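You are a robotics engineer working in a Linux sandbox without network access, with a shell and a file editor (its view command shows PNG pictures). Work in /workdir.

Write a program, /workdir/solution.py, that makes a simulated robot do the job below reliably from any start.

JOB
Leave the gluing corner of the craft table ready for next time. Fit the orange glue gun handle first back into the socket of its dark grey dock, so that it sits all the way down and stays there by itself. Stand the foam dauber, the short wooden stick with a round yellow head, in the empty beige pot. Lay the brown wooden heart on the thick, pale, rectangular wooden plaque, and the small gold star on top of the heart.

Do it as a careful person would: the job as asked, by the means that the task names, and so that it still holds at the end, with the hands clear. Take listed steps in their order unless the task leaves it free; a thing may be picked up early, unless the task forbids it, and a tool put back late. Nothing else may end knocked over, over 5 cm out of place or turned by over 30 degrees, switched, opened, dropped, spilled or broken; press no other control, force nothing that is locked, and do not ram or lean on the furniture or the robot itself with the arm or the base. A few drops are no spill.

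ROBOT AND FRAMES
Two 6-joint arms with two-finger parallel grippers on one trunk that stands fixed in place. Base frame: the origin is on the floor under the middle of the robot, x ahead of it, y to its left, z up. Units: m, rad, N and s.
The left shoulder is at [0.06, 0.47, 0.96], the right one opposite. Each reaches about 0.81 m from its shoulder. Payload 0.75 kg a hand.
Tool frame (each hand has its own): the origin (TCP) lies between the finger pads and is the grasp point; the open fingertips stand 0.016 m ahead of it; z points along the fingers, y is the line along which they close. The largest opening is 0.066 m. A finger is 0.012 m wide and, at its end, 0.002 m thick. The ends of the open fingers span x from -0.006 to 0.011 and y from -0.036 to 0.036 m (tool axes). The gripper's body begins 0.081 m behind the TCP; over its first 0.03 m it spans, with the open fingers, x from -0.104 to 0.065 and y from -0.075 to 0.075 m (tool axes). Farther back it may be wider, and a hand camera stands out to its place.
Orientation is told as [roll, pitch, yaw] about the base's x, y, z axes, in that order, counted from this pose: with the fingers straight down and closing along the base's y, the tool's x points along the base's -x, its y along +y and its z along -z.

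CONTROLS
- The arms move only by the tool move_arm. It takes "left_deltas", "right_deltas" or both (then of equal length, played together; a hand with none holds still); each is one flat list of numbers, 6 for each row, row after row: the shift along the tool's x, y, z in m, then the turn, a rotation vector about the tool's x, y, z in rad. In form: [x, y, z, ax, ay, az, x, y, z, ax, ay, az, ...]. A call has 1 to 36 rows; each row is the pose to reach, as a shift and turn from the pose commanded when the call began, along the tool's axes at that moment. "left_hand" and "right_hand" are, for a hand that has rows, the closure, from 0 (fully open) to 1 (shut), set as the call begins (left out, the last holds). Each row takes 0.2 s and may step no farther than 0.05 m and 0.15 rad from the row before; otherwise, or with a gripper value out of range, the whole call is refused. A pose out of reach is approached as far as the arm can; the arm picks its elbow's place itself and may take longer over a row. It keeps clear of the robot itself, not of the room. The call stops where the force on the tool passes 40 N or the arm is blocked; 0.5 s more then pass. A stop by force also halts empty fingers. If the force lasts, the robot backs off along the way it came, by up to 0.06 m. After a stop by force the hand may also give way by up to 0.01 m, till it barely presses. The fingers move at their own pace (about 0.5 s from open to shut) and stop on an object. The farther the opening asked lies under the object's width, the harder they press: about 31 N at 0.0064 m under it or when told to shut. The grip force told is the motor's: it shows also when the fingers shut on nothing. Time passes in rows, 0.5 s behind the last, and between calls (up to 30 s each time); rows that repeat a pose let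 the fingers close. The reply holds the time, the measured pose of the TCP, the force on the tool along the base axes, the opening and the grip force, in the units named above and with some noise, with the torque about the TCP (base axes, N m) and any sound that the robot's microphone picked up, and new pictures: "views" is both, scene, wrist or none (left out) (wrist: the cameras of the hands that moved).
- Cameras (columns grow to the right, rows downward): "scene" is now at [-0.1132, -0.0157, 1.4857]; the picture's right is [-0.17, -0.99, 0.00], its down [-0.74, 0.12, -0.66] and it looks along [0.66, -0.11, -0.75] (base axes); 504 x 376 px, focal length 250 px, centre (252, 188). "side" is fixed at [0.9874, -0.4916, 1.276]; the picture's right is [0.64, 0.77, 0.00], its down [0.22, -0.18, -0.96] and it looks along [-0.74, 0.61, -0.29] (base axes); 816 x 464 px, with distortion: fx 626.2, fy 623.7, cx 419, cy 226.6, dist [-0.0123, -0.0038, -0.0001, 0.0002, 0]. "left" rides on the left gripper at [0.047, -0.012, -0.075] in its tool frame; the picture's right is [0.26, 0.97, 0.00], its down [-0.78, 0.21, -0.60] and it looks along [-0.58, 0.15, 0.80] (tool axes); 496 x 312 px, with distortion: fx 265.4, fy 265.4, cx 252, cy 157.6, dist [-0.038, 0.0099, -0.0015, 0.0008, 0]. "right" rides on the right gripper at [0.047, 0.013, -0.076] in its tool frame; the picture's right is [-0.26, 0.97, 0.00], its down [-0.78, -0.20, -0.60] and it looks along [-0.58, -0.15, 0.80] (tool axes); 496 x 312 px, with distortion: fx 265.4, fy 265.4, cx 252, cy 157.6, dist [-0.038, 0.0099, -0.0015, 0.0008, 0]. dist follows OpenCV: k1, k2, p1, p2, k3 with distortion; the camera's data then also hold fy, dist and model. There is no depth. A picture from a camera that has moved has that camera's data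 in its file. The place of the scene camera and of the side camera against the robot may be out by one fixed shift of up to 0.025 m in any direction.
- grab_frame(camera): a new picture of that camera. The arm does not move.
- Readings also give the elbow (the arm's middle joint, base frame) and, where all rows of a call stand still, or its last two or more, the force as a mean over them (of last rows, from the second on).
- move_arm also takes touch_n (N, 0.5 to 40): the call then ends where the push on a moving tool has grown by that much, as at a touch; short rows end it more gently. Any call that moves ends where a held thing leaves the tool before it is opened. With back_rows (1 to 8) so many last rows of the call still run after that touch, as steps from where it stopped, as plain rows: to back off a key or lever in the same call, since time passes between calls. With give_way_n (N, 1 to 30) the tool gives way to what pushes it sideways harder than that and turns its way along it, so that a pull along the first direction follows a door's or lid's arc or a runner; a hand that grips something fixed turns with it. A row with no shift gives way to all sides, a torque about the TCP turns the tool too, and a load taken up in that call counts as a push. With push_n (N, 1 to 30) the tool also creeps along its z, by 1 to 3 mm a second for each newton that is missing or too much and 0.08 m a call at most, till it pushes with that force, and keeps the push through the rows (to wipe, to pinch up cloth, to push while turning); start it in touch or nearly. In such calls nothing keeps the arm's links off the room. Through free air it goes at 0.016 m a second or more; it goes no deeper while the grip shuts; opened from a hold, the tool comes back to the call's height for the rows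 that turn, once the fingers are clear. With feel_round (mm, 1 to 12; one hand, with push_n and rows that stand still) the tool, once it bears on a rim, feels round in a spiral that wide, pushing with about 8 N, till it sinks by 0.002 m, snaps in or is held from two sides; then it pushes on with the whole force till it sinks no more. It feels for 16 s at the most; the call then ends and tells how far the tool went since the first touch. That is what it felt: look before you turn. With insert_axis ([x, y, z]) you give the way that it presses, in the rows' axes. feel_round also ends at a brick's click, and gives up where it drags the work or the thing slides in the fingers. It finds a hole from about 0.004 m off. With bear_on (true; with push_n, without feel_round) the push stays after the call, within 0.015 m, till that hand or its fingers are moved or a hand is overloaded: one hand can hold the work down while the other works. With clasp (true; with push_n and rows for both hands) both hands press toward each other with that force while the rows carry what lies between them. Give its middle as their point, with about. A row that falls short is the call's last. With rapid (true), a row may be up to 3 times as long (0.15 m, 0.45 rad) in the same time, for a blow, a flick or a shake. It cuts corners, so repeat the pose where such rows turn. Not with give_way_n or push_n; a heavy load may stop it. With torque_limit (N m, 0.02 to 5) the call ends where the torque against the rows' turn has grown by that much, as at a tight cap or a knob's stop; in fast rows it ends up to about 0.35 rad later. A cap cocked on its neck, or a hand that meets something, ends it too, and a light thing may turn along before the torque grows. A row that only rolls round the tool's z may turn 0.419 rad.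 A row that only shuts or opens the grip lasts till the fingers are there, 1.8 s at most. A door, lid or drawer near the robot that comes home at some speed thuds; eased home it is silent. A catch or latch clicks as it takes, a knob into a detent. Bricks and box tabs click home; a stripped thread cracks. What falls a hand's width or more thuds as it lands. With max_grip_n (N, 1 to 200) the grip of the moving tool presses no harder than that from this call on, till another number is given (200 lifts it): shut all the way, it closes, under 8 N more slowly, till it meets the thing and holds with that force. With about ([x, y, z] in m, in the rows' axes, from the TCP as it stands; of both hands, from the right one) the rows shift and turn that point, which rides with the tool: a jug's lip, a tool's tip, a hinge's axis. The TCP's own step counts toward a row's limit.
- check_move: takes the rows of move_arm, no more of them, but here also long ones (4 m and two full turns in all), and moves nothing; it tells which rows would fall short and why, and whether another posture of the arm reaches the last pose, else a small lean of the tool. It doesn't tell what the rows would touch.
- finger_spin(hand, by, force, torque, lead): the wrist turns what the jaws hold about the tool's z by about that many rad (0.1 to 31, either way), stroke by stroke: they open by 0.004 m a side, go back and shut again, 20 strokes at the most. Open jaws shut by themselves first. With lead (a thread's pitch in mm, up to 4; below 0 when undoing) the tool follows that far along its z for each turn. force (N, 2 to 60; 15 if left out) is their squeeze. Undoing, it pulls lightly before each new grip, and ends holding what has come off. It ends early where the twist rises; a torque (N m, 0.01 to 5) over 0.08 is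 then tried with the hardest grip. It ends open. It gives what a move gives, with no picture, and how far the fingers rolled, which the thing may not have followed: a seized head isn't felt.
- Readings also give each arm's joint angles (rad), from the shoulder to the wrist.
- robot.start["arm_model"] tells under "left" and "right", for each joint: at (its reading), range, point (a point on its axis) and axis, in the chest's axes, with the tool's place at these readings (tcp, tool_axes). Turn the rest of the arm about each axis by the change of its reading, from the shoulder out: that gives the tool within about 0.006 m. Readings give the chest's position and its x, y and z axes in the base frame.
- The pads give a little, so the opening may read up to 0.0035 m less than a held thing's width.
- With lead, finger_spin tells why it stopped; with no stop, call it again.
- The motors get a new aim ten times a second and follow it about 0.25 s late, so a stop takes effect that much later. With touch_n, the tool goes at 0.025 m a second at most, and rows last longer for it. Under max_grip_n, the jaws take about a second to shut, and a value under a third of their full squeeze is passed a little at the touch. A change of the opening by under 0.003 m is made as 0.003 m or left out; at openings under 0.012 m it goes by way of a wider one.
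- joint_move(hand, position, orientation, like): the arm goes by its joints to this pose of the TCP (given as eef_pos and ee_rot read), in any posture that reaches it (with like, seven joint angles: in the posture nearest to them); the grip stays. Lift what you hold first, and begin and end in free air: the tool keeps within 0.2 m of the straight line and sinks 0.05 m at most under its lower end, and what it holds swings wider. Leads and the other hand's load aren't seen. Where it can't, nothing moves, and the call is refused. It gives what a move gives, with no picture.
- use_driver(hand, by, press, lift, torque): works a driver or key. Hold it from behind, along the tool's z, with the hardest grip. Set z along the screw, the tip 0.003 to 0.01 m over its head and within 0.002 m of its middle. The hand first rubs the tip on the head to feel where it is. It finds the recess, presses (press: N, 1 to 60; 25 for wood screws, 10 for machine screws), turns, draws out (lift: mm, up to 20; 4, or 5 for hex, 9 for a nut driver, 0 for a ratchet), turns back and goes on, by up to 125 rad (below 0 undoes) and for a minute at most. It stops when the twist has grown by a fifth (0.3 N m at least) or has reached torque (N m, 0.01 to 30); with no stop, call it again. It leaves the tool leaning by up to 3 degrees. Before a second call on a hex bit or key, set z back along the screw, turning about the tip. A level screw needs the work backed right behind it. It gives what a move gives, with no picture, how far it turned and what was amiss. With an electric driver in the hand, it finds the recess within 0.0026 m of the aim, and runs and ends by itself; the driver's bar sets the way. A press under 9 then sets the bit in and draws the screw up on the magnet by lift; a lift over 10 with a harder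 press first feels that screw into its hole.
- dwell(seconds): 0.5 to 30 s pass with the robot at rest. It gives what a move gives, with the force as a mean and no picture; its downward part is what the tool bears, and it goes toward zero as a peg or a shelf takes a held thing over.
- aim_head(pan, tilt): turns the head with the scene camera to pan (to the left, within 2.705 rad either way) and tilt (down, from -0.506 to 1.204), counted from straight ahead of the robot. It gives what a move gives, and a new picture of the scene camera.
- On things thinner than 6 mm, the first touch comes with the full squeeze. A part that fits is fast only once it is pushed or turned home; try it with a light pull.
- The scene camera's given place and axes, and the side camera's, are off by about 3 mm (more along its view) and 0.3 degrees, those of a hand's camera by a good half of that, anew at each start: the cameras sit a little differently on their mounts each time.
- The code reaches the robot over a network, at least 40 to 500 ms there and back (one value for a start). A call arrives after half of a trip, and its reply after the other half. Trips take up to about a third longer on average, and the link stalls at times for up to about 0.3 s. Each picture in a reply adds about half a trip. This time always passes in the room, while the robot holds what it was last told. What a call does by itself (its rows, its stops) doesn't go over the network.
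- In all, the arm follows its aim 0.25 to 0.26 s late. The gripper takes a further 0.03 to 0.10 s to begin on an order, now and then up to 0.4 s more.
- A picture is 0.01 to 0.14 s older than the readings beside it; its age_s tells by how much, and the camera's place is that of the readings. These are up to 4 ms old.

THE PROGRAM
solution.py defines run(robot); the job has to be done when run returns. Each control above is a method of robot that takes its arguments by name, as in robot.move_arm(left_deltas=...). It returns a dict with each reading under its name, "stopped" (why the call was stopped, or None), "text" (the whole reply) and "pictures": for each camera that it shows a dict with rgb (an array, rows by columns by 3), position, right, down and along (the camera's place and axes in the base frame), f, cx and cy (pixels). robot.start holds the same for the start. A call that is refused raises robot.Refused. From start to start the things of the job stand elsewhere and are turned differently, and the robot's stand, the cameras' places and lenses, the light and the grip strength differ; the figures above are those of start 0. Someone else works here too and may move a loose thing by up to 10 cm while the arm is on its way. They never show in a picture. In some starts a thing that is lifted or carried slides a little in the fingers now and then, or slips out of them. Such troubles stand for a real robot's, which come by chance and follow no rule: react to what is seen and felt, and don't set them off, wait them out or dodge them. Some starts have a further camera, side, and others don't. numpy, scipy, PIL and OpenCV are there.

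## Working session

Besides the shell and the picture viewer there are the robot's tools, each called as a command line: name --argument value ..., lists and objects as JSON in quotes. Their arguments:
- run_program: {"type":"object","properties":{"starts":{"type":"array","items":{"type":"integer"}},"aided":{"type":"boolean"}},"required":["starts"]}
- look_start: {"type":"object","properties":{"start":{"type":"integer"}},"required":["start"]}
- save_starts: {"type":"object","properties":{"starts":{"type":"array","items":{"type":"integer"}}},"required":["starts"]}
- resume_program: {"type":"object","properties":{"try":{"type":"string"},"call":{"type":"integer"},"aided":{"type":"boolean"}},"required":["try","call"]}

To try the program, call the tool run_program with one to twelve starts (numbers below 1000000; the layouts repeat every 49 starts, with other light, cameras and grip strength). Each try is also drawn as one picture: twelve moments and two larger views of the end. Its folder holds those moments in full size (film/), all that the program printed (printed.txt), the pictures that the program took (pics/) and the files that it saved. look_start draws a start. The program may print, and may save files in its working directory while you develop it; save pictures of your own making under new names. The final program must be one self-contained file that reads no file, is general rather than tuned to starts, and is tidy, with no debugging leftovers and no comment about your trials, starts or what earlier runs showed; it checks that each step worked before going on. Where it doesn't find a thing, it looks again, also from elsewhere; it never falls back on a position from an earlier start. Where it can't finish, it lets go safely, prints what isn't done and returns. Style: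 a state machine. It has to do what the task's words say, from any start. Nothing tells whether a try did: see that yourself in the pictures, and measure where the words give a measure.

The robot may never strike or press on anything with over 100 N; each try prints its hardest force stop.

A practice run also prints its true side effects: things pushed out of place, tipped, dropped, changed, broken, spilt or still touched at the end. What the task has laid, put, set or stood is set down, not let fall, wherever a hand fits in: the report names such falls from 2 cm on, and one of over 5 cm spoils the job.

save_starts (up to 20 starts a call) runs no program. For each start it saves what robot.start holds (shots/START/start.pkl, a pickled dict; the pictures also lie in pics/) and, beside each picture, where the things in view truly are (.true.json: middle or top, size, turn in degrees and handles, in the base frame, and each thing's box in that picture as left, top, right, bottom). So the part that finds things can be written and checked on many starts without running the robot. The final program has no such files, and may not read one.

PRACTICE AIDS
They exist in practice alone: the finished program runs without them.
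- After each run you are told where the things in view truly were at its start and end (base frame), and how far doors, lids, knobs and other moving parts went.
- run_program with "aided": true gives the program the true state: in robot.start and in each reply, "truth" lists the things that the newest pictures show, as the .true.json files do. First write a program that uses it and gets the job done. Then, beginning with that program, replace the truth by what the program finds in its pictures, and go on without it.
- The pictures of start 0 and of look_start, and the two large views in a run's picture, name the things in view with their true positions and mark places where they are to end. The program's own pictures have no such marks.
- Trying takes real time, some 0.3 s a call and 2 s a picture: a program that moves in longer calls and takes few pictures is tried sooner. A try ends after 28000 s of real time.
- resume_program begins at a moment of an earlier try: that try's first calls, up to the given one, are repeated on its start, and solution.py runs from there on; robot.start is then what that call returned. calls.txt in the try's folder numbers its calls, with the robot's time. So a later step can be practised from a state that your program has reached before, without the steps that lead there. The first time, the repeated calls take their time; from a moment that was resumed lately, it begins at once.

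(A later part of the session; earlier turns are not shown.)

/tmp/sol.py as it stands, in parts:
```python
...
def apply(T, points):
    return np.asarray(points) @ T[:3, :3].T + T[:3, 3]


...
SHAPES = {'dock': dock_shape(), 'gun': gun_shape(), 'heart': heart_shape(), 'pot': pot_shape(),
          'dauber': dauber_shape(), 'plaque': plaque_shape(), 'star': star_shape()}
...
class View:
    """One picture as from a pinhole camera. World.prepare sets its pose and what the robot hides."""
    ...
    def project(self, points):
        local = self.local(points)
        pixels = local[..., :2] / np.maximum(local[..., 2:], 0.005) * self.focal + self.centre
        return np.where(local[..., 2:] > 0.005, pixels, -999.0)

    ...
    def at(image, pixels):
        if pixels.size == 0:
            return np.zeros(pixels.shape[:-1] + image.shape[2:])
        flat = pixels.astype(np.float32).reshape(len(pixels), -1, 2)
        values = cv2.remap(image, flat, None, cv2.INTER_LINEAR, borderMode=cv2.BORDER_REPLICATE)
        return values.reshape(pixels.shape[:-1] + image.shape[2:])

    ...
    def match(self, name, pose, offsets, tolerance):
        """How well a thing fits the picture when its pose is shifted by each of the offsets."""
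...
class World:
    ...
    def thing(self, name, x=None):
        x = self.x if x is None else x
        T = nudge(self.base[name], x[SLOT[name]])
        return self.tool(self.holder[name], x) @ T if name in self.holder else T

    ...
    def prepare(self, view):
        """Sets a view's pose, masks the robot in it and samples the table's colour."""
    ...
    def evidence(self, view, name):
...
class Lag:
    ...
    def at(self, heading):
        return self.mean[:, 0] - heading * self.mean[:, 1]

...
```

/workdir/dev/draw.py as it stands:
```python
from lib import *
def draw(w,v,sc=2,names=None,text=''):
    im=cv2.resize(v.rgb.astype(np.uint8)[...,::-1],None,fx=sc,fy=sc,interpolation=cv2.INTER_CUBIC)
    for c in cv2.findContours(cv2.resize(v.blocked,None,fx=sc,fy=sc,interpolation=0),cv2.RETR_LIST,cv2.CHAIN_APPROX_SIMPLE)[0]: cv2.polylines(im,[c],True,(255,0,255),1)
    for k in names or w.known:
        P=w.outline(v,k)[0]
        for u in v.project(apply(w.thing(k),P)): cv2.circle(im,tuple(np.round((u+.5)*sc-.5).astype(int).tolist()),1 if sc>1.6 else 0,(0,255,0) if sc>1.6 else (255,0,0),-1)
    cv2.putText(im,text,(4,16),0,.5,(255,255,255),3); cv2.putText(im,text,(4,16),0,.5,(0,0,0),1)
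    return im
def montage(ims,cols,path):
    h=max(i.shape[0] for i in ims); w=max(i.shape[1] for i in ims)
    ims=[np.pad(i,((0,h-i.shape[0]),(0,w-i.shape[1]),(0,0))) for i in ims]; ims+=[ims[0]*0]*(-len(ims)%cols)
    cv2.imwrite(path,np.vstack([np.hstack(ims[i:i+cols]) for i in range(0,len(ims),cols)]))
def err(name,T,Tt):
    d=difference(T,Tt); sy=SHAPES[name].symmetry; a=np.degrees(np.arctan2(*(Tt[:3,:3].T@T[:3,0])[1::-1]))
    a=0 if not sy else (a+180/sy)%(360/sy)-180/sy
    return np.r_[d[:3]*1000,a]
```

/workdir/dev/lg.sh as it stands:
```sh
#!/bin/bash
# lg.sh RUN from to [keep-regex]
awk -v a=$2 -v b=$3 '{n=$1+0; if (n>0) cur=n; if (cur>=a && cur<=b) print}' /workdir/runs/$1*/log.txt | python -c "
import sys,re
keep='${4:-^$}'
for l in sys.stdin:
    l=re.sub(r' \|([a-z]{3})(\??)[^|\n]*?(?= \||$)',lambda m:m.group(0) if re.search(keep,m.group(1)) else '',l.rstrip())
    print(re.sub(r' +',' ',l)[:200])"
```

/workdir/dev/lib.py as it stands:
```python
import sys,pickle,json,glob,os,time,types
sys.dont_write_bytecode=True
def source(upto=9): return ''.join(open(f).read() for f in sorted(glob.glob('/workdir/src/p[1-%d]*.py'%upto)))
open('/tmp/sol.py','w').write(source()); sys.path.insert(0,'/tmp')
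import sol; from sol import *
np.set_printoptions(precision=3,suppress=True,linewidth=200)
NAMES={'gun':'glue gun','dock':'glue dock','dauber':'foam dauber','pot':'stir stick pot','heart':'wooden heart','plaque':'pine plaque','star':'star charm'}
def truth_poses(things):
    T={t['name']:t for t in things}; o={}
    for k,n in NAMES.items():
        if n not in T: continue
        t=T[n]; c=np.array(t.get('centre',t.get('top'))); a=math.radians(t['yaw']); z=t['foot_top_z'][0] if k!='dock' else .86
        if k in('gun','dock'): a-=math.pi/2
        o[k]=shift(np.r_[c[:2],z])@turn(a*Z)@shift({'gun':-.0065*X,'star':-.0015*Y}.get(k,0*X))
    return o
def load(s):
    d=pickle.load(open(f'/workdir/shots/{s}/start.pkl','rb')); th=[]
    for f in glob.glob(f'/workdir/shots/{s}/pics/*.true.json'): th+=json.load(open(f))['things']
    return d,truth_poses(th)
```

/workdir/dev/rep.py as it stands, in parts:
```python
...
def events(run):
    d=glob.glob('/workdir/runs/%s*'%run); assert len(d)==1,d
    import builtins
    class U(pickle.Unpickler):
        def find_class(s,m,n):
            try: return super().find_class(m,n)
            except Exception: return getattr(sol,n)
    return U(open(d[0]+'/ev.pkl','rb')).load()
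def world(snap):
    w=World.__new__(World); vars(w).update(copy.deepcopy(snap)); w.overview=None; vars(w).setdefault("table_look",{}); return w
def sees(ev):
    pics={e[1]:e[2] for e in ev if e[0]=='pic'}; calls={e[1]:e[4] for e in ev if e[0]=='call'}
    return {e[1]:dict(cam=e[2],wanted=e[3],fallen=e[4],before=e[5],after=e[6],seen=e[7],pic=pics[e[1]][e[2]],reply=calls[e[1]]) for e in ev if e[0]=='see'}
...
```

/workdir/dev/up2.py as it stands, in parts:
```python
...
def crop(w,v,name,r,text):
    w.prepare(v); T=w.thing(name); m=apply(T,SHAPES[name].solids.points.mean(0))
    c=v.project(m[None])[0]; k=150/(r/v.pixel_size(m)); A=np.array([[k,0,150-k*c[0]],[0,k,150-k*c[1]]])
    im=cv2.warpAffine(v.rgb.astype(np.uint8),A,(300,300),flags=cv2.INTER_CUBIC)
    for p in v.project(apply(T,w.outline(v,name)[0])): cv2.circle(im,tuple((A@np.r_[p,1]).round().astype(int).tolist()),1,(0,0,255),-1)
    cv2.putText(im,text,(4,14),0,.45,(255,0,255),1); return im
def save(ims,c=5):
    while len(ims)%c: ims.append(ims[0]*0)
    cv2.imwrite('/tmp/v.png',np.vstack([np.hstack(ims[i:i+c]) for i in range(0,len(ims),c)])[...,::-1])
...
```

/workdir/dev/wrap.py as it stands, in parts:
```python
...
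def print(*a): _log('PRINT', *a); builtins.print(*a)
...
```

```bash
cd /workdir; dev/lg.sh 016_start11 0 85 'gun' | cut -c1-190
```

```text
SURVEY (0s)
 1 t4 l to [ 301.7 472.5 1197.4] err [-2.9 2.5 1.6] 1.3deg F [13 -2 13] w 66.0
 2 t8 r to [ 300.5 -472.9 1198.4] err [-4.1 -2.9 2.6] 1.4deg F [10 2 10] w 66.0
 4 SEE scene 14.1s |DOC 99 82 98 new [621.6 102.4 860. ] |GUN 99 73 97 new [562.7 -59.6 860. ] |HEA 99 80 99 new [498.9 -61.1 860. ] |POT 99 77 99 new [391.7 183.8 860. ] |DAU 99 85 99 new [
 5 t21 l to [ 373.6 160.1 1077.6] err [0.8 0.8 0.4] 0.4deg F [-15 13 -8] w 66.0
 6 SEE left 0.3s |DOC 82 80 86 d4.9,0.6 |GUN 99 80 97 d10.3,2.2 |HEA 99 82 97 d3.5,3.9 |POT 99 69 97 d4.8,0.7 |DAU 99 63 99 d3.2,7.3 |PLA? 0 0 0 d5.8,0.2 |STA 25 47 98 d4.9,1.2
 7 t26 l to [ 303.1 473.3 1197.3] err [-1.5 3.3 1.5] 1.1deg F [13 -1 12] w 66.0
 8 t30 r to [ 374. -158. 1076.5] err [ 1. 0.2 -1.1] 0.4deg F [-14 -12 -9] w 66.0
 9 SEE right 0.3s |DOC 80 72 93 d3.2,0.2 |GUN 99 66 97 d3.7,0.3 |HEA 99 84 99 d3.3,0.1 |POT? 0 0 0 d2.6,0.1 |DAU? 16 74 59 d2.7,0.1 |PLA 84 85 99 d4.5,0.3 |STA? 0 0 0 d2.5,0.2
 10 t35 r to [ 300.2 -472.7 1199. ] err [-4.5 -2.8 3.1] 1.1deg F [12 1 11] w 66.0
PLAN (57s)
SEARCH (57s)
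 11 t39 l to [ 345.4 259. 1002.2] err [ 0.2 -1.1 0.5] 0.4deg F [4 0 7] w 66.0
 12 SEE left 0.7s |STA? 99 25 53 d2.5,0.1
 13 t44 l to [ 266.6 156.8 1001.8] err [ 0.4 0.5 -0.6] 0.3deg F [-9 14 -5] w 66.0
 14 SEE left 0.2s |STA 99 47 93 d0.6,0.3
PLAN (70s)
 leg gun right relay tilt 54 at [ -9.6 1.5 121.9] roll -24 q [0.49, 0.65, 1.13, 0.89, 0.79, -1.75]
REACH (71s) gun
 15 t50 l to [ 302. 473.1 1196.9] err [-2.6 3. 1.1] 1.0deg F [ 2 -2 -10] w 66.0
 16 t55 r to [ 518.8 -137.3 1104.5] err [ 0.6 0.5 -0.2] 0.1deg F [-5 -4 1] w 66.0
 17 SEE right 0.5s |GUN 15 88 59 d0.3,0.2
 18 t59 r to [ 548. -99.2 1033.2] err [-1.3 0.7 -2. ] 0.3deg F [-18 -9 -3] w 66.0
 19 SEE right 0.4s |GUN 41 64 99 d0.3,0.1
 20 t63 r to [ 561.5 -83.4 1004.5] err [-1. -0.3 -0.5] 0.6deg F [-17 -9 -1] w 66.0
 21 SEE right 0.1s |GUN 33 73 69 d0.7,0.1
 22 t66 r to [569. -75.1 989.9] err [0.2 0. 0.5] 0.4deg F [-17 -11 0] w 66.0
 23 t68 r to [571.8 -69.4 982.6] err [-0.3 1.7 0.6] 0.4deg F [-20 -10 0] w 66.0
GRIP (98s) gun
 24 fingers right -> 37.3 force 32.9 ([0.571, -0.053, 0.929], -180.0, 2)
 25 t72 r to [ 571.1 -69. 1011.9] err [ -0.8 -0. -11.5] 1.3deg F [ 1 1 -11] w 37.3
CARRY (107s) gun
 26 SEE right 0.2s |GUN 33 82 99 d3.6,1.2
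 27 t77 r to [ 372.9 -37.2 1026.2] err [ 2.1 -0.5 2.7] 1.3deg F [20 15 -3] w 37.3
LOWER (116s) gun
 28 t82 l to [ 366.2 107.9 1017.5] err [0.4 0.5 0.7] 0.3deg F [-11 10 -2] w 66.0
 29 SEE left 0.2s |GUN 82 79 89 d1.9,1.4
 30 SEE right 0.1s |GUN 33 76 77 d0.3,0.4
 31 t87 r to [371.3 -37.2 994.9] err [ 0. 0.1 -5.1] 0.6deg F [4 4 3] w 37.3
 32 t90 r to [ 372. -37.1 1003.4] err [0.8 0.1 3.3] 0.5deg F [ -3 -1 -12] w 37.3
 33 SEE left 0.2s |GUN 80 85 93 d0.4,0.2
 34 SEE right 0.1s |GUN 34 79 84 d0.1,0.1
 35 t95 r to [371.7 -37.4 989.7] err [ 0.5 -0.4 -1.3] 0.3deg F [4 4 3] w 37.3
 36 SEE left 0.2s |GUN 77 88 94 d0.4,0.6
 37 SEE right 0.1s |GUN 34 77 79 d0.1,0.2
 38 t99 r to [371.2 -36.3 987.3] err [-0. 0.6 0.4] 0.2deg F [3 1 3] w 37.3
 39 t100 r to [371.1 -36.1 984.3] err [-0. 0.8 2.3] 0.2deg F [6 4 6] w 37.3
RELEASE (158s) gun
 40 fingers right -> 66.0 force 0.2 ([0.357, -0.024, 0.928], -126.0, 0)
 41 t105 r to [ 374.8 -56.1 1018. ] err [-1.5 -0.4 5.8] 0.3deg F [-1 1 -9] w 66.0
 42 t108 r to [ 390.8 -109.3 1091.2] err [-0.1 -1.2 1.1] 0.3deg F [-2 -1 -8] w 66.0
 43 SEE right 0.1s |GUN 19 85 99 d1.3,1.6
 44 SEE left 0.2s |GUN 99 88 87 d0.8,1.9
PLAN (170s) gun
 leg gun left tilt 61 at [ 33.2 -0.3 117. ] roll -12 q [-1.26, 0.33, 1.76, 1.4, 0.66, 1.58]
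REACH (170s) gun
 46 t117 r to [ 301.1 -472.2 1201.3] err [-3.6 -2.2 5.4] 1.4deg F [10 1 10] w 66.0
 48 t124 l to [ 258.1 15.1 1105.9] err [-3.5 0.2 2.2] 0.9deg F [ 2 -17 3] w 66.0
 49 SEE left 0.3s |GUN 99 86 73 d0.6,0.2
 50 t128 l to [ 306.6 0.4 1030.4] err [ 1.3 -0.1 -1.3] 0.5deg F [-1 -3 7] w 66.0
 51 SEE left 0.2s |GUN 99 93 76 d0.1,0.2
 52 t131 l to [ 324.8 -5. 1000.4] err [ 0.3 -0.2 -0.3] 0.2deg F [-1 -2 6] w 66.0
 53 SEE left 0.2s |GUN 85 91 73 d0.1,0.1
 54 t134 l to [334.1 -7.2 983.5] err [-0.2 0.4 -1.2] 0.5deg F [-2 2 5] w 66.0
 55 t136 l to [338.9 -10. 977.6] err [ 0.1 -1.1 0.5] 0.5deg F [-5 5 3] w 66.0
GRIP (203s) gun
 56 fingers left -> 36.6 force 33.2 ([0.357, -0.025, 0.928], -126.0, 0)
 57 t141 l to [ 339.4 -8.4 1006.1] err [ 0. 1.2 -10.2] 1.3deg F [ 2 0 -12] w 36.6
CARRY (210s) gun
 58 SEE left 0.2s |GUN 45 98 87 d3.6,1.2
 STOPPED stopped in row 8 (left hand): the held thing left the tool; the commanded pose is now the measured one
 59 t144 l to [ 451. 15.5 1045. ] err [-137.5 -84.6 6.4] 20.7deg F [-2 4 0] w 0.0
PRINT CARRY: the left arm was stopped: stopped in row 8 (left hand): the held thing left the tool; the commanded pose is now the measured one
RECOVER (217s) gun
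 60 fingers left -> 66.0 force 0.0 ([0.209, 0.022, 0.758], 112.0, 31)
 61 t150 l to [ 397.1 16.3 1129. ] err [-0.6 0.4 -0.7] 0.3deg F [ 1 1 -10] w 66.0
PLAN (228s) gun
SEARCH (228s) gun
 63 t159 l to [ 303. 473.5 1198.8] err [-1.7 3.5 3. ] 1.6deg F [11 -1 8] w 66.0
 64 SEE scene 7.8s |DOC 99 84 98 d0.1,0.0 |GUN 99 58 0 new [321.8 175.2 860. ] |HEA 99 77 99 d0.1,0.0 |POT 54 67 99 d0.1,0.0 |DAU 99 90 99 d0.1,0.0 |PLA 99 85 99 d0.2,0.0 |STA 0 0 0 d0.2,0.1
 65 t171 l to [ 266.3 259.3 1134.5] err [1.1 2.3 4.2] 0.8deg F [2 1 8] w 66.0
 66 SEE left 7.8s |GUN? 99 26 0 d0.2,0.0
 67 t183 l to [ 199.5 106. 1110.8] err [-3.8 -1.8 -0.2] 0.9deg F [-4 15 -8] w 66.0
 68 SEE left 4.9s |GUN? 99 21 41 d0.1,0.0
 69 t192 l to [374.2 -24.1 997.7] err [ 2.7 0.3 -0.8] 0.4deg F [-9 14 -2] w 66.0
 70 SEE left 5.0s
 71 t199 l to [386.4 -19.4 998.2] err [-1.7 -0.8 -0.2] 0.2deg F [-9 14 -2] w 66.0
 72 SEE left 4.9s
 73 t208 l to [257.4 -17.9 995.4] err [-1. 0.9 -3.2] 0.7deg F [ 8 -21 2] w 66.0
 74 SEE left 5.6s
 75 t219 l to [ 303.5 473.6 1198.4] err [-1.1 3.6 2.6] 1.7deg F [13 -1 12] w 66.0
 76 t223 r to [ 435.4 -178.9 1014.1] err [-2.4 4.1 -2.9] 1.0deg F [-17 -11 -7] w 66.0
 77 SEE right 5.6s
 78 t233 r to [ 300.6 -475. 1201.2] err [-4. -5. 5.3] 1.9deg F [10 2 10] w 66.0
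 79 t237 l to [ 458.4 218.6 1018. ] err [2.2 0.1 1.7] 0.7deg F [-17 8 -4] w 66.0
 80 SEE left 6.3s
 81 t248 l to [517.3 41.1 995.9] err [-1.1 -0.2 -2.1] 0.6deg F [-10 9 0] w 66.0
 82 SEE left 5.5s
 83 t259 l to [ 303.1 474.6 1197.1] err [-1.6 4.5 1.2] 1.7deg F [12 -1 12] w 66.0
 84 t262 r to [ 349.1 -207. 1018.9] err [ 1. -1. 2.] 0.4deg F [ 0 -1 5] w 66.0
 85 SEE right 5.3s
```

View /workdir/runs/016_start11/film.png

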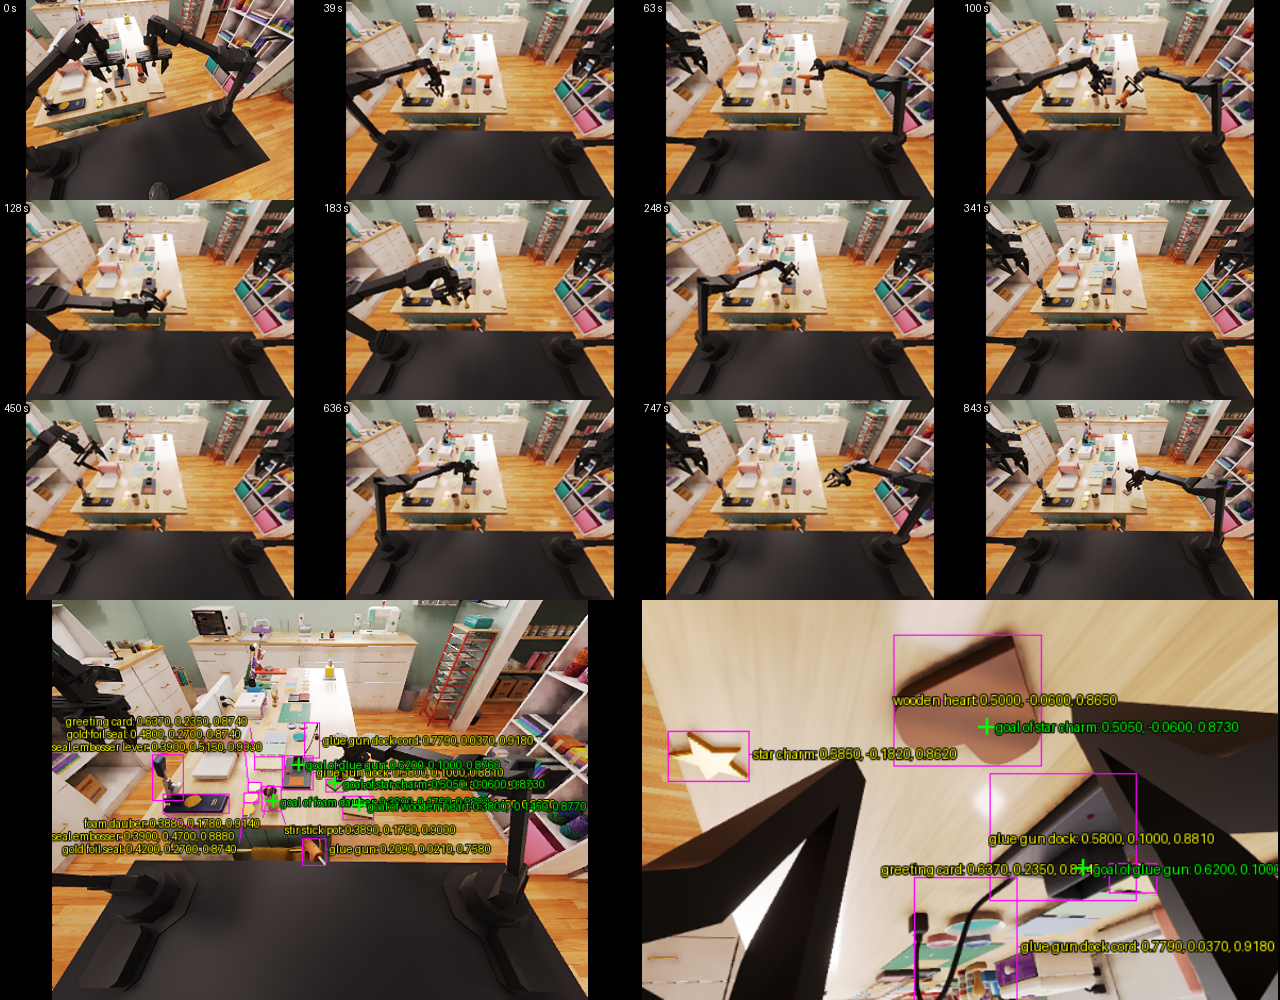

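```bash
cd /workdir; ls runs/016_start11 runs/016_start11/film; sed -n 55,62p runs/016_start11/calls.txt | cut -c1-300; ls runs/016_start11/pics | head -40 | tr '\n' ' '
```

```text
runs/016_start11:
calls.txt
film
film.png
log.txt
pics
printed.txt
solution.py

runs/016_start11/film:
00_0s.png
01_39s.png
02_63s.png
03_100s.png
04_128s.png
05_183s.png
06_248s.png
07_341s.png
08_450s.png
09_636s.png
10_747s.png
11_843s.png
55 135.9 s move_arm
56 137.8 s move_arm
57 140.6 s move_arm
58 141.4 s move_arm
59 144.4 s move_arm
60 146.5 s move_arm
61 150.5 s move_arm
62 154.8 s move_arm
000_left.json 000_left.png 000_right.json 000_right.png 000_scene.json 000_scene.png 000_side.json 000_side.png 004_scene.json 004_scene.png 005_scene.json 005_scene.png 008_left.json 008_left.png 012_right.json 012_right.png 016_left.json 016_left.png 018_left.json 018_left.png 024_right.json 024_right.png 026_right.json 026_right.png 029_right.json 029_right.png 035_right.json 035_right.png 040_left.json 040_left.png 041_right.json 041_right.png 045_left.json 045_left.png 046_right.json 046_right.png 049_left.json 049_left.png 050_right.json 050_right.png 
```

```bash
cd /workdir; grep -E "^ +(4|6|9|12|14) SEE" runs/016_start11/log.txt | grep -oE "SEE [a-z]+|\|STA[^|]*"; grep -E "^ +(4|6|9|12|14|16) SEE" runs/016_start9/log.txt | grep -oE "SEE [a-z]+|\|STA[^|]*"; python - <<'E'
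from PIL import Image
a=Image.open('runs/016_start11/pics/005_scene.png').crop((150,130,350,280)).resize((800,600),Image.LANCZOS)
b=Image.open('runs/016_start11/pics/016_left.png'); c=Image.open('runs/016_start11/pics/018_left.png')
o=Image.new('RGB',(1296,624)); o.paste(a,(0,0)); o.paste(b,(800,0)); o.paste(c,(800,312)); o.save('/tmp/v.png')
E
```

```text
SEE scene
|STA 99 46 83 new [341.3 182.1 860. ]
SEE left
|STA 25 47 98 d4.9,1.2
SEE right
|STA? 0 0 0 d2.5,0.2
SEE left
|STA? 99 25 53 d2.5,0.1
SEE left
|STA 99 47 93 d0.6,0.3
SEE scene
|STA 99 41 85 new [531.6 -70.4 860. ]
SEE left
|STA? 99 39 68 d2.1,0.0
SEE right
|STA? 99 21 43 d1.6,0.1
SEE right
|STA? 99 21 45 d0.6,0.0
SEE right
|STA 99 78 99 d82.8,17.7
SEE right
|STA 99 79 0 d0.3,0.3
```

View /tmp/v.png

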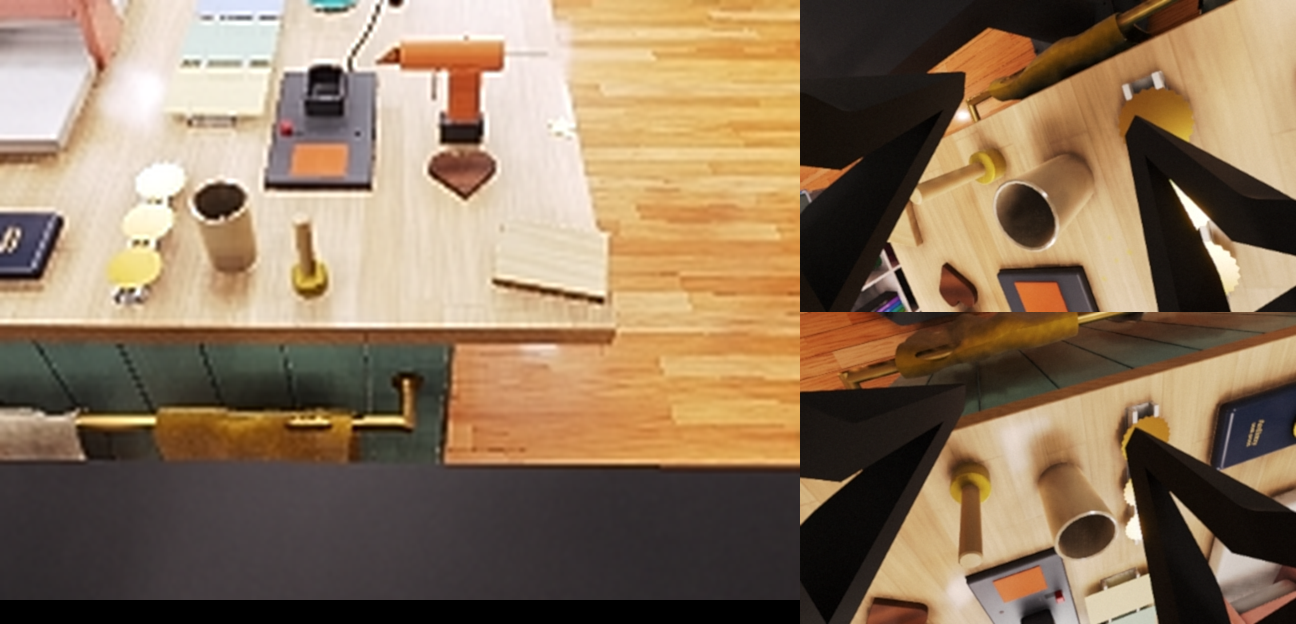

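```bash
cd /workdir; python - <<'E'
import glob,re,collections,numpy as np
S=collections.defaultdict(list)
for f in sorted(glob.glob('runs/01[2-6]*/log.txt')):
    state=''
    for l in open(f):
        if re.match('[A-Z]+ \(',l): state=l.split()[0]
        m=re.match(r' *(\d+) SEE (\w+)',l)
        if m and m.group(2)!='scene' and state in('SURVEY','SEARCH','RELEASE'):
            for n,q,a,b,c in re.findall(r'\|(\w{3})(\??) (\d+) (\d+) (\d+)',l):
                if not q and int(a)>50 and n.isupper(): S[n].append((int(b),int(c),f[5:16],m.group(1)))
for n,v in S.items():
    v.sort(); print(n,len(v),np.percentile([x[0] for x in v],[5,25,50]),v[:7])
E
```

```text
DOC 38 [74.55 78.   79.  ] [(65, 92, '012_start5/', '6'), (72, 93, '016_start11', '9'), (75, 83, '013_start4/', '6'), (76, 86, '016_start17', '6'), (77, 81, '016_start17', '9'), (77, 82, '012_start4/', '6'), (77, 86, '014_start2/', '6')]
GUN 69 [59. 72. 80.] [(53, 90, '016_start9/', '6'), (54, 2, '014_start9/', '195'), (55, 99, '014_start9/', '159'), (59, 0, '016_start11', '103'), (59, 76, '016_start11', '111'), (60, 99, '012_start5/', '6'), (61, 70, '016_start11', '142')]
HEA 50 [77.45 84.25 90.  ] [(73, 99, '014_start10', '141'), (75, 72, '016_start9/', '6'), (77, 53, '014_start8/', '152'), (78, 99, '013_start5/', '6'), (79, 99, '016_start9/', '9'), (81, 69, '014_start9/', '6'), (82, 97, '016_start11', '6')]
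POT 30 [58.35 65.25 69.5 ] [(47, 74, '013_start5/', '6'), (57, 99, '013_start3/', '6'), (60, 99, '012_start5/', '6'), (61, 99, '016_start12', '6'), (61, 99, '016_start13', '6'), (62, 99, '012_start3/', '6'), (65, 98, '012_start3/', '9')]
STA 59 [46.9 67.  75. ] [(39, 81, '013_start4/', '194'), (45, 74, '015_start4/', '185'), (46, 67, '013_start4/', '217'), (47, 93, '016_start11', '14'), (52, 76, '016_start13', '174'), (52, 89, '013_start4/', '246'), (55, 82, '013_start4/', '181')]
PLA 23 [54. 64. 69.] [(54, 99, '012_start2/', '9'), (54, 99, '013_start2/', '9'), (54, 99, '014_start6/', '9'), (56, 99, '014_start2/', '9'), (63, 99, '012_start3/', '14'), (64, 99, '013_start3/', '114'), (64, 99, '013_start3/', '14')]
DAU 43 [58. 64. 75.] [(43, 99, '014_start9/', '6'), (53, 99, '016_start9/', '6'), (58, 56, '014_start2/', '102'), (58, 98, '014_start6/', '6'), (59, 94, '014_start5/', '6'), (60, 74, '013_start2/', '147'), (61, 88, '014_start10', '14')]<stdin>:6: SyntaxWarning: invalid escape sequence '\('
```

```bash
cd /workdir/dev; cat rep.py; cat crop.py; cat plan3.py; cat fake.py
```

```text
# replay helpers
from draw import *
import copy
def events(run):
    d=glob.glob('/workdir/runs/%s*'%run); assert len(d)==1,d
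    import builtins
    class U(pickle.Unpickler):
        def find_class(s,m,n):
            try: return super().find_class(m,n)
            except Exception: return getattr(sol,n)
    return U(open(d[0]+'/ev.pkl','rb')).load()
def world(snap):
    w=World.__new__(World); vars(w).update(copy.deepcopy(snap)); w.overview=None; vars(w).setdefault("table_look",{}); return w
def sees(ev):
    pics={e[1]:e[2] for e in ev if e[0]=='pic'}; calls={e[1]:e[4] for e in ev if e[0]=='call'}
    return {e[1]:dict(cam=e[2],wanted=e[3],fallen=e[4],before=e[5],after=e[6],seen=e[7],pic=pics[e[1]][e[2]],reply=calls[e[1]]) for e in ev if e[0]=='see'}
if __name__=='__main__':
    S=sees(events(sys.argv[1])); ims=[]; mode=os.environ.get('M','after'); sc=float(os.environ.get('S',1.25))
    for n in map(int,sys.argv[2:]):
        s=S[n]; v=View(s['cam'],s['pic'])
        if mode=='redo':
            w=world(s['before']); seen=w.see(v,s['wanted'],s['fallen']); print(n,seen,{k:np.round(w.evidence(v,k),2).tolist() for k in w.known if w.outline(v,k)[2]>.1})
        else: w=world(s[mode])
        w.prepare(v); ims.append(draw(w,v,sc,text='%d %s'%(n,s['cam'])))
    montage(ims,int(os.environ.get('C',2)),'/tmp/v.png')
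# crop.py RUN thing size call... : enlarged crops round a thing, with its outline
from rep import *
ev=events(sys.argv[1]); S=sees(ev); ims=[]; name=sys.argv[2]; r=float(sys.argv[3])
for n in map(int,sys.argv[4:]):
    s=S[n]; v=View(s['cam'],s['pic']); w=world(s[os.environ.get('M','after')]); w.prepare(v); T=w.thing(name); m=apply(T,SHAPES[name].solids.points.mean(0))
    c=v.project(m[None])[0]; k=150/(r/v.pixel_size(m)); A=np.array([[k,0,150-k*c[0]],[0,k,150-k*c[1]]])
    im=cv2.warpAffine(v.rgb.astype(np.uint8),A,(300,300),flags=cv2.INTER_CUBIC)
    for p in v.project(apply(T,w.outline(v,name)[0])): cv2.circle(im,tuple((A@np.r_[p,1]).round().astype(int).tolist()),1,(0,0,255),-1)
    cv2.putText(im,'%d %s'%(n,s['cam']),(4,14),0,.5,(255,0,255),1); ims.append(im)
while len(ims)%min(5,len(sys.argv)-4): ims.append(ims[0]*0)
cv2.imwrite('/tmp/v.png',np.vstack([np.hstack(ims[i:i+5]) for i in range(0,len(ims),5)])[...,::-1])
# elbow limit against plan quality
from plan1 import *
LOW=float(sys.argv[1])
def strain2(side,T,slack=0.0):
    q=joint_angles(side,T); low=np.array([-1.9,-1.0,LOW,-2.2,0.40,-2.78])-slack; high=np.array([1.9,1.08,2.40,2.2,2.03,2.78])+slack
    near=np.maximum(np.maximum(low+0.3-q,q-high+0.3),0)/0.3
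    return np.where(((q>=low)&(q<=high)).all(-1),near**2@[1,1,2,1,1,1],np.inf)
sol.strain=strain2
for k,step in [(k,STEPS[k]) for k in map(int,sys.argv[3])]:
    rng=np.random.default_rng(1); out=Counter(); Q=[]
    for s in range(0,40,int(sys.argv[2])):
        d,W0=load(s)
        if len(W0)<7: continue
        for st in STEPS[:k]: W0[st.thing]=W0[st.support]@shift(st.seat)
        for mv in [None,step.thing]:
            W=dict(W0)
            if mv:
                for _ in range(100):
                    a=rng.uniform(0,7); W[mv]=nudge(W0[mv],np.r_[rng.uniform(.03,.1)*np.array([math.cos(a),math.sin(a)]),0,0,0,rng.uniform(-.4,.4)])
                    if clear(W,mv,.012): break
                else: continue
            r=''
            for i in range(3):
                P=CarryPlanner(mk(d,W),step); leg=P.plan()
                if leg is None: r+='x'; break
                r+=leg.side[0]; pick=W[step.thing]@leg.grasp; goal=P.best_end(leg.side,leg.grasp,leg.goals,P.grasps.release,pick)[1]
                if goal is None: r+='?'; break
                place=goal@leg.grasp
                Q.append([min(joint_angles(leg.side,pick)[2],joint_angles(leg.side,place)[2]),min(joint_angles(leg.side,shift(P.rise*Z)@pick)[2],joint_angles(leg.side,shift(P.rise*Z)@place)[2]),math.acos(-pick[2,2])/DEG,abs(math.asin(pick[2,1])/DEG)])
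                if not leg.relay: break
                W[step.thing]=goal
            out[r]+=1
    print(LOW,step.thing,dict(out),'| q3',np.percentile(Q,[0,10,50],axis=0)[:,0].round(2),'lifted',np.percentile(Q,[0,10,50],axis=0)[:,1].round(2),'tilt',np.percentile(Q,[50,90,100],axis=0)[:,2].round(),'roll',np.percentile(Q,[50,90,100],axis=0)[:,3].round(),flush=True)
# kinematic dry run with perfect sight
import sys,os; sys.path.insert(0,'/workdir/dev')
from lib import load,np,pickle,time
os.makedirs('/tmp/fake',exist_ok=True); os.chdir('/tmp/fake'); sys.path.insert(0,'/workdir')
import solution as S
from solution import *
class Robot:
    class Refused(Exception): pass
    def __init__(s,n):
        s.start,s.W=load(n); s.st={k:v for k,v in s.start.items() if k!='pictures'}; s.T={h:read_pose(s.st,h) for h in SIDES}; s.held={}; s.st['text']=''; s.rows=0
    def aim_head(s,**k): return dict(s.st)
    def grab_frame(s,camera):
        p=dict(s.start['pictures'][camera])
        if camera!='scene':
            C=s.T[camera]@J.world.mount[camera]; p.update(position=C[:3,3],right=C[:3,0],down=C[:3,1],along=C[:3,2])
        return dict(s.st,pictures={camera:p})
    def move_arm(s,**k):
        for h in SIDES:
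            if h+'_deltas' not in k: continue
            d=np.reshape(k[h+'_deltas'],(-1,6)); assert len(d)<=36; e=np.diff(np.vstack([np.zeros(6),d]),axis=0); s.rows+=len(d)
            assert norm(e[:,:3],axis=1).max()<.05 and norm(e[:,3:],axis=1).max()<.15,e
            s.st['time']+=.2*len(d)+.5
            s.T[h]=s.T[h]@nudge(IDENTITY,d[-1]); T=s.T[h]
            s.st[h+'_eef_pos']=T[:3,3]; s.st[h+'_ee_rot']=Rotation.from_matrix((T@FINGERS_DOWN)[:3,:3]).as_euler('xyz')
            if h in s.held: s.W[s.held[h][0]]=T@s.held[h][1]
            if h+'_hand' in k:
                w=OPEN*(1-k[h+'_hand']); s.held.pop(h,None)
                if w==0: n=J.step.thing; w=np.mean(GRASPS[n].widths); s.held[h]=(n,inv(T)@s.W[n])
                s.st[h+'_grip_width']=w
            if 'views' in k: return s.grab_frame('scene' if k['views']=='scene' else h)
        return dict(s.st)
def see(self,view,wanted,fallen=()):
    self.prepare(view); seen=set()
    for n in SHAPES:
        if n not in self.known and view.camera=='scene': self.put(n,R.W[n],NEWLY_FOUND)
    for n in self.known:
        if self.outline(view,n)[2]>.15: seen.add(n)
    if view.camera=='scene': self.overview=view
    return seen
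S._see=see; S.Lag.at=lambda s,h:0*h
def bare(s,name):
    G=grid(*WORK_AREA,.025)+TABLE*Z; L=apply(inv(s.thing('dock')),G)
    return list(G[(L[:,1]<.25)&(L[:,1]>-.1)&(L[:,0]<.29)&(L[:,0]>-.03)])
World.bare_spots=bare
for n in map(int,sys.argv[1:]):
    R=Robot(n); J=Job(R); S._JOB[:]=[J]; S._N[0]=0; t=time.time(); S._log('=====',n); J.run(); print(n,'calls',S._N[0],'pics',sum(e[0]=='pic' for e in S._EV),'robot %.0fs cpu %.0fs'%(R.st['time'],time.time()-t)); S._EV.clear()
```

```bash
cd /workdir/dev; python crop.py 016_start9 gun 0.13 31 33 35 2>&1 | tail -3
```

```text
(no output)
```

View /tmp/v.png

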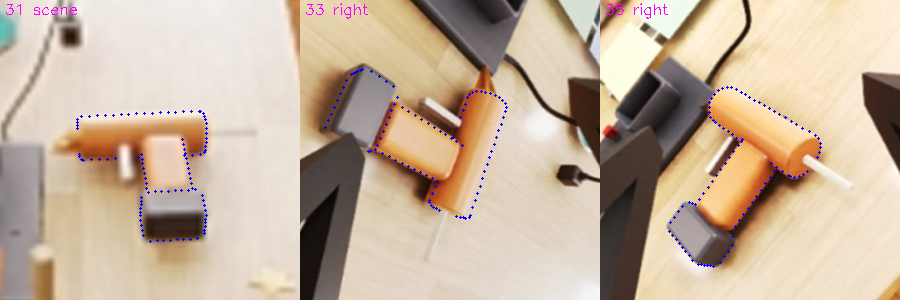

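```bash
cd /workdir/dev; cat > /tmp/c.py <<'E'
from rep import *
np.set_printoptions(precision=2,suppress=True,linewidth=200)
S=sees(events('016_start9'))
for n in (31,35,6):
    s=S[n]; v=View(s['cam'],s['pic']); w=world(s['after']); w.prepare(v); T=w.thing('gun'); sh=SHAPES['gun']
    c=v.at(v.rgb,v.project(apply(T,sh.spot))); r,g,b=np.log((c+12)/(v.table_colour+12)).T
    print(n,v.table_colour); print(np.c_[r,r-g,g-b].T)
E
PYTHONPATH=. python /tmp/c.py; cat plan1.py | head -30
```

```text
# planner coverage with moved things
from lib import *
def bare(s,name):
    G=grid(*WORK_AREA,.025)+TABLE*Z; L=apply(inv(s.thing('dock')),G)
    return [np.r_[s.thing(name)[:2,3],TABLE]]+list(G[(L[:,1]<.25)&(L[:,1]>-.1)&(L[:,0]<.28)&(L[:,0]>-.03)&(FITTINGS.gaps(L)>.04)])
World.bare_spots=bare
def clear(W,n,m):
    P=apply(W[n],SHAPES[n].solids.points); L=apply(inv(W['dock']),P)
    if CORNER.gaps(L).max()>-.005 or FITTINGS.gap(L)<m: return False
    return all(min(SHAPES[o].solids.gap(apply(inv(W[o]),P)),SHAPES[n].solids.gap(apply(inv(W[n])@W[o],SHAPES[o].solids.points)))>m for o in W if o!=n)
def mk(d,W):
    w=World(d)
    for s in SIDES: w.q[s]=PARKED.copy()
    for n in W: w.put(n,W[n],NEWLY_FOUND)
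    return w
if __name__=='__main__':
  k=int(sys.argv[1]); rng=np.random.default_rng(1); step=STEPS[k]; out=Counter(); bad=[]
  for s in range(40):
    d,W0=load(s)
    if len(W0)<7: continue
    for st in STEPS[:k]: W0[st.thing]=W0[st.support]@shift(st.seat)
    for mv in [None]+[step.thing]*int(sys.argv[2])+[step.support]*(k in (1,2))*int(sys.argv[3]):
        W=dict(W0)
        if mv:
            for _ in range(100):
                a=rng.uniform(0,7); W[mv]=nudge(W0[mv],np.r_[rng.uniform(.03,.1)*np.array([math.cos(a),math.sin(a)]),0,0,0,rng.uniform(-.4,.4)])
                if clear(W,mv,.012): break
            else: continue
        t=time.time(); leg=CarryPlanner(mk(d,W),step).plan(); r='none' if leg is None else 'relay' if leg.relay else leg.side; out[mv,r]+=1
        if leg is None: bad.append((s,mv,W)); print(s,mv,W[step.thing][:2,3],round(math.atan2(W[step.thing][1,0],W[step.thing][0,0])/DEG),W[step.support][:2,3],flush=True)Traceback (most recent call last):
  File "/tmp/c.py", line 1, in <module>
    from rep import *
  File "/workdir/dev/rep.py", line 2, in <module>
    from draw import *
  File "/workdir/dev/draw.py", line 1, in <module>
    from lib import *
  File "/workdir/dev/lib.py", line 5, in <module>
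    import sol; from sol import *
    ^^^^^^^^^^
  File "/tmp/sol.py", line 13, in <module>
    import cv2
ModuleNotFoundError: No module named 'cv2'
```

```bash
cd /workdir/dev; echo $PYTHONPATH; PYTHONPATH=.:$PYTHONPATH python /tmp/c.py; cat lib.py ed.py
```

```text
31 [224.29 208.21 188.76]
[[-0.14  0.03 -0.12 -0.01  0.01 -0.   -0.14  0.02 -0.13 -0.29 -0.09  0.01 -0.18  0.04  0.04  0.04 -1.26 -0.22 -1.28 -0.18 -1.33 -0.24]
 [ 0.42  0.18  0.23  0.12  0.14  0.2   0.38  0.11  0.4   0.61  0.35  0.1   0.07  0.06  0.05  0.05  0.22 -0.02  0.21 -0.03  0.26 -0.02]
 [ 0.58  0.13  0.25  0.14  0.11  0.2   0.55  0.13  0.51  0.49  0.55  0.14  0.    0.03  0.01  0.    0.04 -0.1   0.04 -0.1   0.1  -0.09]]
35 [242.63 224.81 197.57]
[[-0.08 -0.06 -0.04  0.05  0.05 -0.05 -0.03  0.04  0.05 -0.04 -0.03  0.04  0.03  0.03  0.02  0.01 -1.02 -0.69 -0.31 -0.31 -0.31 -0.33]
 [ 0.44  0.35  0.26  0.06  0.08  0.29  0.26  0.06  0.08  0.28  0.27  0.07  0.1   0.12  0.13  0.15  0.15  0.01 -0.01 -0.01 -0.01 -0.01]
 [ 0.64  0.5   0.43  0.12  0.14  0.46  0.43  0.15  0.18  0.48  0.46  0.15  0.19  0.22  0.28  0.33 -0.01 -0.14 -0.12 -0.12 -0.12 -0.12]]
6 [224.62 194.11 158.2 ]
[[-0.03 -0.13 -0.14 -0.09 -0.06 -0.18 -0.18 -0.16 -0.07 -0.17 -0.22 -0.16 -0.2  -0.19 -0.19 -0.38 -0.34 -1.42 -1.1  -1.44 -1.09 -1.4 ]
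 [ 0.29  0.56  0.64  0.46  0.38  0.66  0.7   0.6   0.4   0.65  0.73  0.61  0.7   0.7   0.68  0.76  0.64  0.12  0.38  0.11  0.14  0.13]
 [ 0.52  0.57  0.63  0.53  0.55  0.56  0.61  0.54  0.56  0.57  0.57  0.55  0.6   0.59  0.58  0.52  0.4  -0.04 -0.03 -0.02 -0.05 -0.03]]
import sys,pickle,json,glob,os,time,types
sys.dont_write_bytecode=True
def source(upto=9): return ''.join(open(f).read() for f in sorted(glob.glob('/workdir/src/p[1-%d]*.py'%upto)))
open('/tmp/sol.py','w').write(source()); sys.path.insert(0,'/tmp')
import sol; from sol import *
np.set_printoptions(precision=3,suppress=True,linewidth=200)
NAMES={'gun':'glue gun','dock':'glue dock','dauber':'foam dauber','pot':'stir stick pot','heart':'wooden heart','plaque':'pine plaque','star':'star charm'}
def truth_poses(things):
    T={t['name']:t for t in things}; o={}
    for k,n in NAMES.items():
        if n not in T: continue
        t=T[n]; c=np.array(t.get('centre',t.get('top'))); a=math.radians(t['yaw']); z=t['foot_top_z'][0] if k!='dock' else .86
        if k in('gun','dock'): a-=math.pi/2
        o[k]=shift(np.r_[c[:2],z])@turn(a*Z)@shift({'gun':-.0065*X,'star':-.0015*Y}.get(k,0*X))
    return o
def load(s):
    d=pickle.load(open(f'/workdir/shots/{s}/start.pkl','rb')); th=[]
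    for f in glob.glob(f'/workdir/shots/{s}/pics/*.true.json'): th+=json.load(open(f))['things']
    return d,truth_poses(th)
def ed(part,*pairs):
    import glob
    p=glob.glob('/workdir/src/p%d*.py'%part)[0] if isinstance(part,int) else part; s=open(p).read()
    for a,b in zip(pairs[::2],pairs[1::2]):
        assert s.count(a)==1,(p,s.count(a),a[:70]); s=s.replace(a,b)
    open(p,'w').write(s)
def cut(part,start,end,new):
    import glob
    p=glob.glob('/workdir/src/p%d*.py'%part)[0] if isinstance(part,int) else part; s=open(p).read()
    assert s.count(start)==1,(s.count(start),start); i=s.index(start); j=s.index(end,i+1) if end else len(s)
    open(p,'w').write(s[:i]+new+s[j:])
```

```bash
cd /workdir/dev; cat > /tmp/c.py <<'E'
from rep import *
np.set_printoptions(precision=2,suppress=True,linewidth=200)
sh=SHAPES['star']
for run in sorted(glob.glob('/workdir/runs/01[2-6]*/ev.pkl')):
    S=sees(events(run.split('/')[3]))
    for n,s in S.items():
        if 'star' not in s['seen'] or 'star' in s['after']['holder']: continue
        v=View(s['cam'],s['pic']); w=world(s['after']); w.prepare(v); T=w.thing('star'); e=w.evidence(v,'star')
        if e.colour<0.5 and e.share>.8:
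            c=v.at(v.rgb,v.project(apply(T,sh.spot)))[:6].mean(0); r,g,b=np.log((c+12)/(v.table_colour+12))
            print(run[14:26],n,s['cam'][0],np.round(e,2),c.round(),v.table_colour.round(),np.array([r,r-g,g-b]))
E
PYTHONPATH=.:$PYTHONPATH python /tmp/c.py | awk 'NR%2==1' | head -40
```

```text
012_start2/e 6 l [1.   0.71 0.15] [101.  44.   8.] [222. 200. 160.] [-0.73  0.6   0.82]
013_start2/e 6 l [1.   0.71 0.37] [103.  46.  11.] [220. 198. 158.] [-0.7   0.58  0.74]
013_start3/e 164 s [1.   0.95 0.  ] [252. 251. 233.] [232. 205. 167.] [ 0.08 -0.11 -0.12]
013_start4/e 81 r [1.   0.77 0.05] [233. 228. 211.] [222. 214. 210.] [ 0.05 -0.01  0.06]
013_start4/e 223 l [1.   0.57 0.37] [183. 105.  39.] [254. 230. 184.] [-0.31  0.42  0.62]
014_start10/ 9 r [1.   0.78 0.  ] [246. 251. 251.] [213. 199. 175.] [ 0.14 -0.08 -0.12]
014_start6/e 9 r [0.93 0.83 0.  ] [245. 232. 203.] [209. 189. 156.] [ 0.15 -0.04 -0.05]
014_start6/e 122 r [0.88 0.87 0.  ] [254. 240. 205.] [214. 193. 155.] [ 0.16 -0.05 -0.06]
014_start6/e 132 r [1.   0.75 0.38] [251. 234. 188.] [225. 204. 170.] [ 0.1  -0.03  0.04]
014_start8/e 179 r [1.   0.84 0.01] [130.  73.  17.] [239. 210. 182.] [-0.57  0.39  0.95]
014_start9/e 122 s [1.   0.72 0.14] [242. 229. 197.] [231. 218. 206.] [ 0.05 -0.    0.09]
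014_start9/e 138 r [1.   0.81 0.  ] [244. 247. 235.] [217. 203. 187.] [ 0.11 -0.07 -0.03]
014_start9/e 159 r [1.   0.76 0.01] [232. 233. 222.] [212. 204. 196.] [ 0.09 -0.04  0.01]
014_start9/e 191 s [1.   0.7  0.14] [242. 229. 198.] [231. 217. 205.] [ 0.05 -0.01  0.08]
014_start9/e 197 s [1.   0.71 0.13] [242. 229. 198.] [230. 217. 205.] [ 0.05 -0.    0.08]
015_start4/e 242 s [1.   0.69 0.03] [254. 250. 101.] [255. 255. 254.] [-0.    0.02  0.84]
016_start12/ 165 s [1.   0.84 0.  ] [254. 253. 237.] [234. 213. 186.] [ 0.08 -0.09 -0.07]
016_start13/ 28 l [1.   0.8  0.43] [232. 214. 167.] [218. 197. 177.] [ 0.06 -0.02  0.13]
016_start9/e 16 r [1.  0.8 0. ] [254. 254. 254.] [234. 215. 181.] [ 0.08 -0.08 -0.16]
```

```bash
cd /workdir; grep -E "^[A-Z]|GUN " runs/016_start11/log.txt | awk '/^RECOVER/{f=1} f' | sed -E 's/\|(DOC|HEA|POT|DAU|PLA|STA|[a-z]{3})[^|]*//g' | cut -c1-120 | head -60 | tr '\n' ';'; grep -nE "^ +(103|111|142) SEE" runs/016_start11/log.txt | cut -c1-40; sed -n '103p;111p;142p' runs/016_start11/calls.txt; ls runs/016_start11/pics/*.png | sed 's/.*\///' | awk -F_ '$1>100 && $1<190' | tr '\n' ' '
```

```text
RECOVER (217s) gun;PLAN (228s) gun;SEARCH (228s) gun;   64 SEE scene 7.8s |GUN 99 58 0 new [321.8 175.2 860. ] ;PLAN (567s) gun;SEARCH (567s) gun;   99 SEE scene 11.0s |GUN 99 55 0 new [322.1 174.7 860. ] ;  103 SEE left 3.8s |GUN 73 59 0 d103.3,117.9 ;  111 SEE left 9.3s |GUN 69 59 76 new [600.5 102.2 882.5] ;PLAN (983s) gun;SEARCH (983s) gun;  138 SEE scene 7.4s |GUN 99 57 0 new [321.9 174.6 860. ] ;  142 SEE left 8.6s |GUN 52 61 70 d303.8,131.8 ;PLAN (1346s) gun;PLAN (1346s) gun;REACH (1356s) dauber;GRIP (1404s) dauber;CARRY (1414s) dauber;LOWER (1421s) dauber;RELEASE (1465s) dauber;PLAN (1481s) dauber;REACH (1481s) heart;121:  103 SEE left 3.8s |doc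 21 80 66 d0
129:  111 SEE left 9.3s |doc 63 84 98 d0
161:  142 SEE left 8.6s |doc 43 78 99 d0
103 369.6 s move_arm
111 411.8 s move_arm
142 585.4 s move_arm
102_right.png 106_left.png 109_left.png 113_right.png 116_left.png 121_right.png 125_left.png 129_right.png 131_scene.png 133_left.png 136_left.png 138_left.png 141_left.png 143_left.png 145_left.png 148_left.png 150_left.png 155_left.png 159_right.png 162_left.png 166_right.png 169_left.png 173_right.png 175_right.png 177_scene.png 179_left.png 181_left.png 184_left.png 186_left.png 188_left.png 
```

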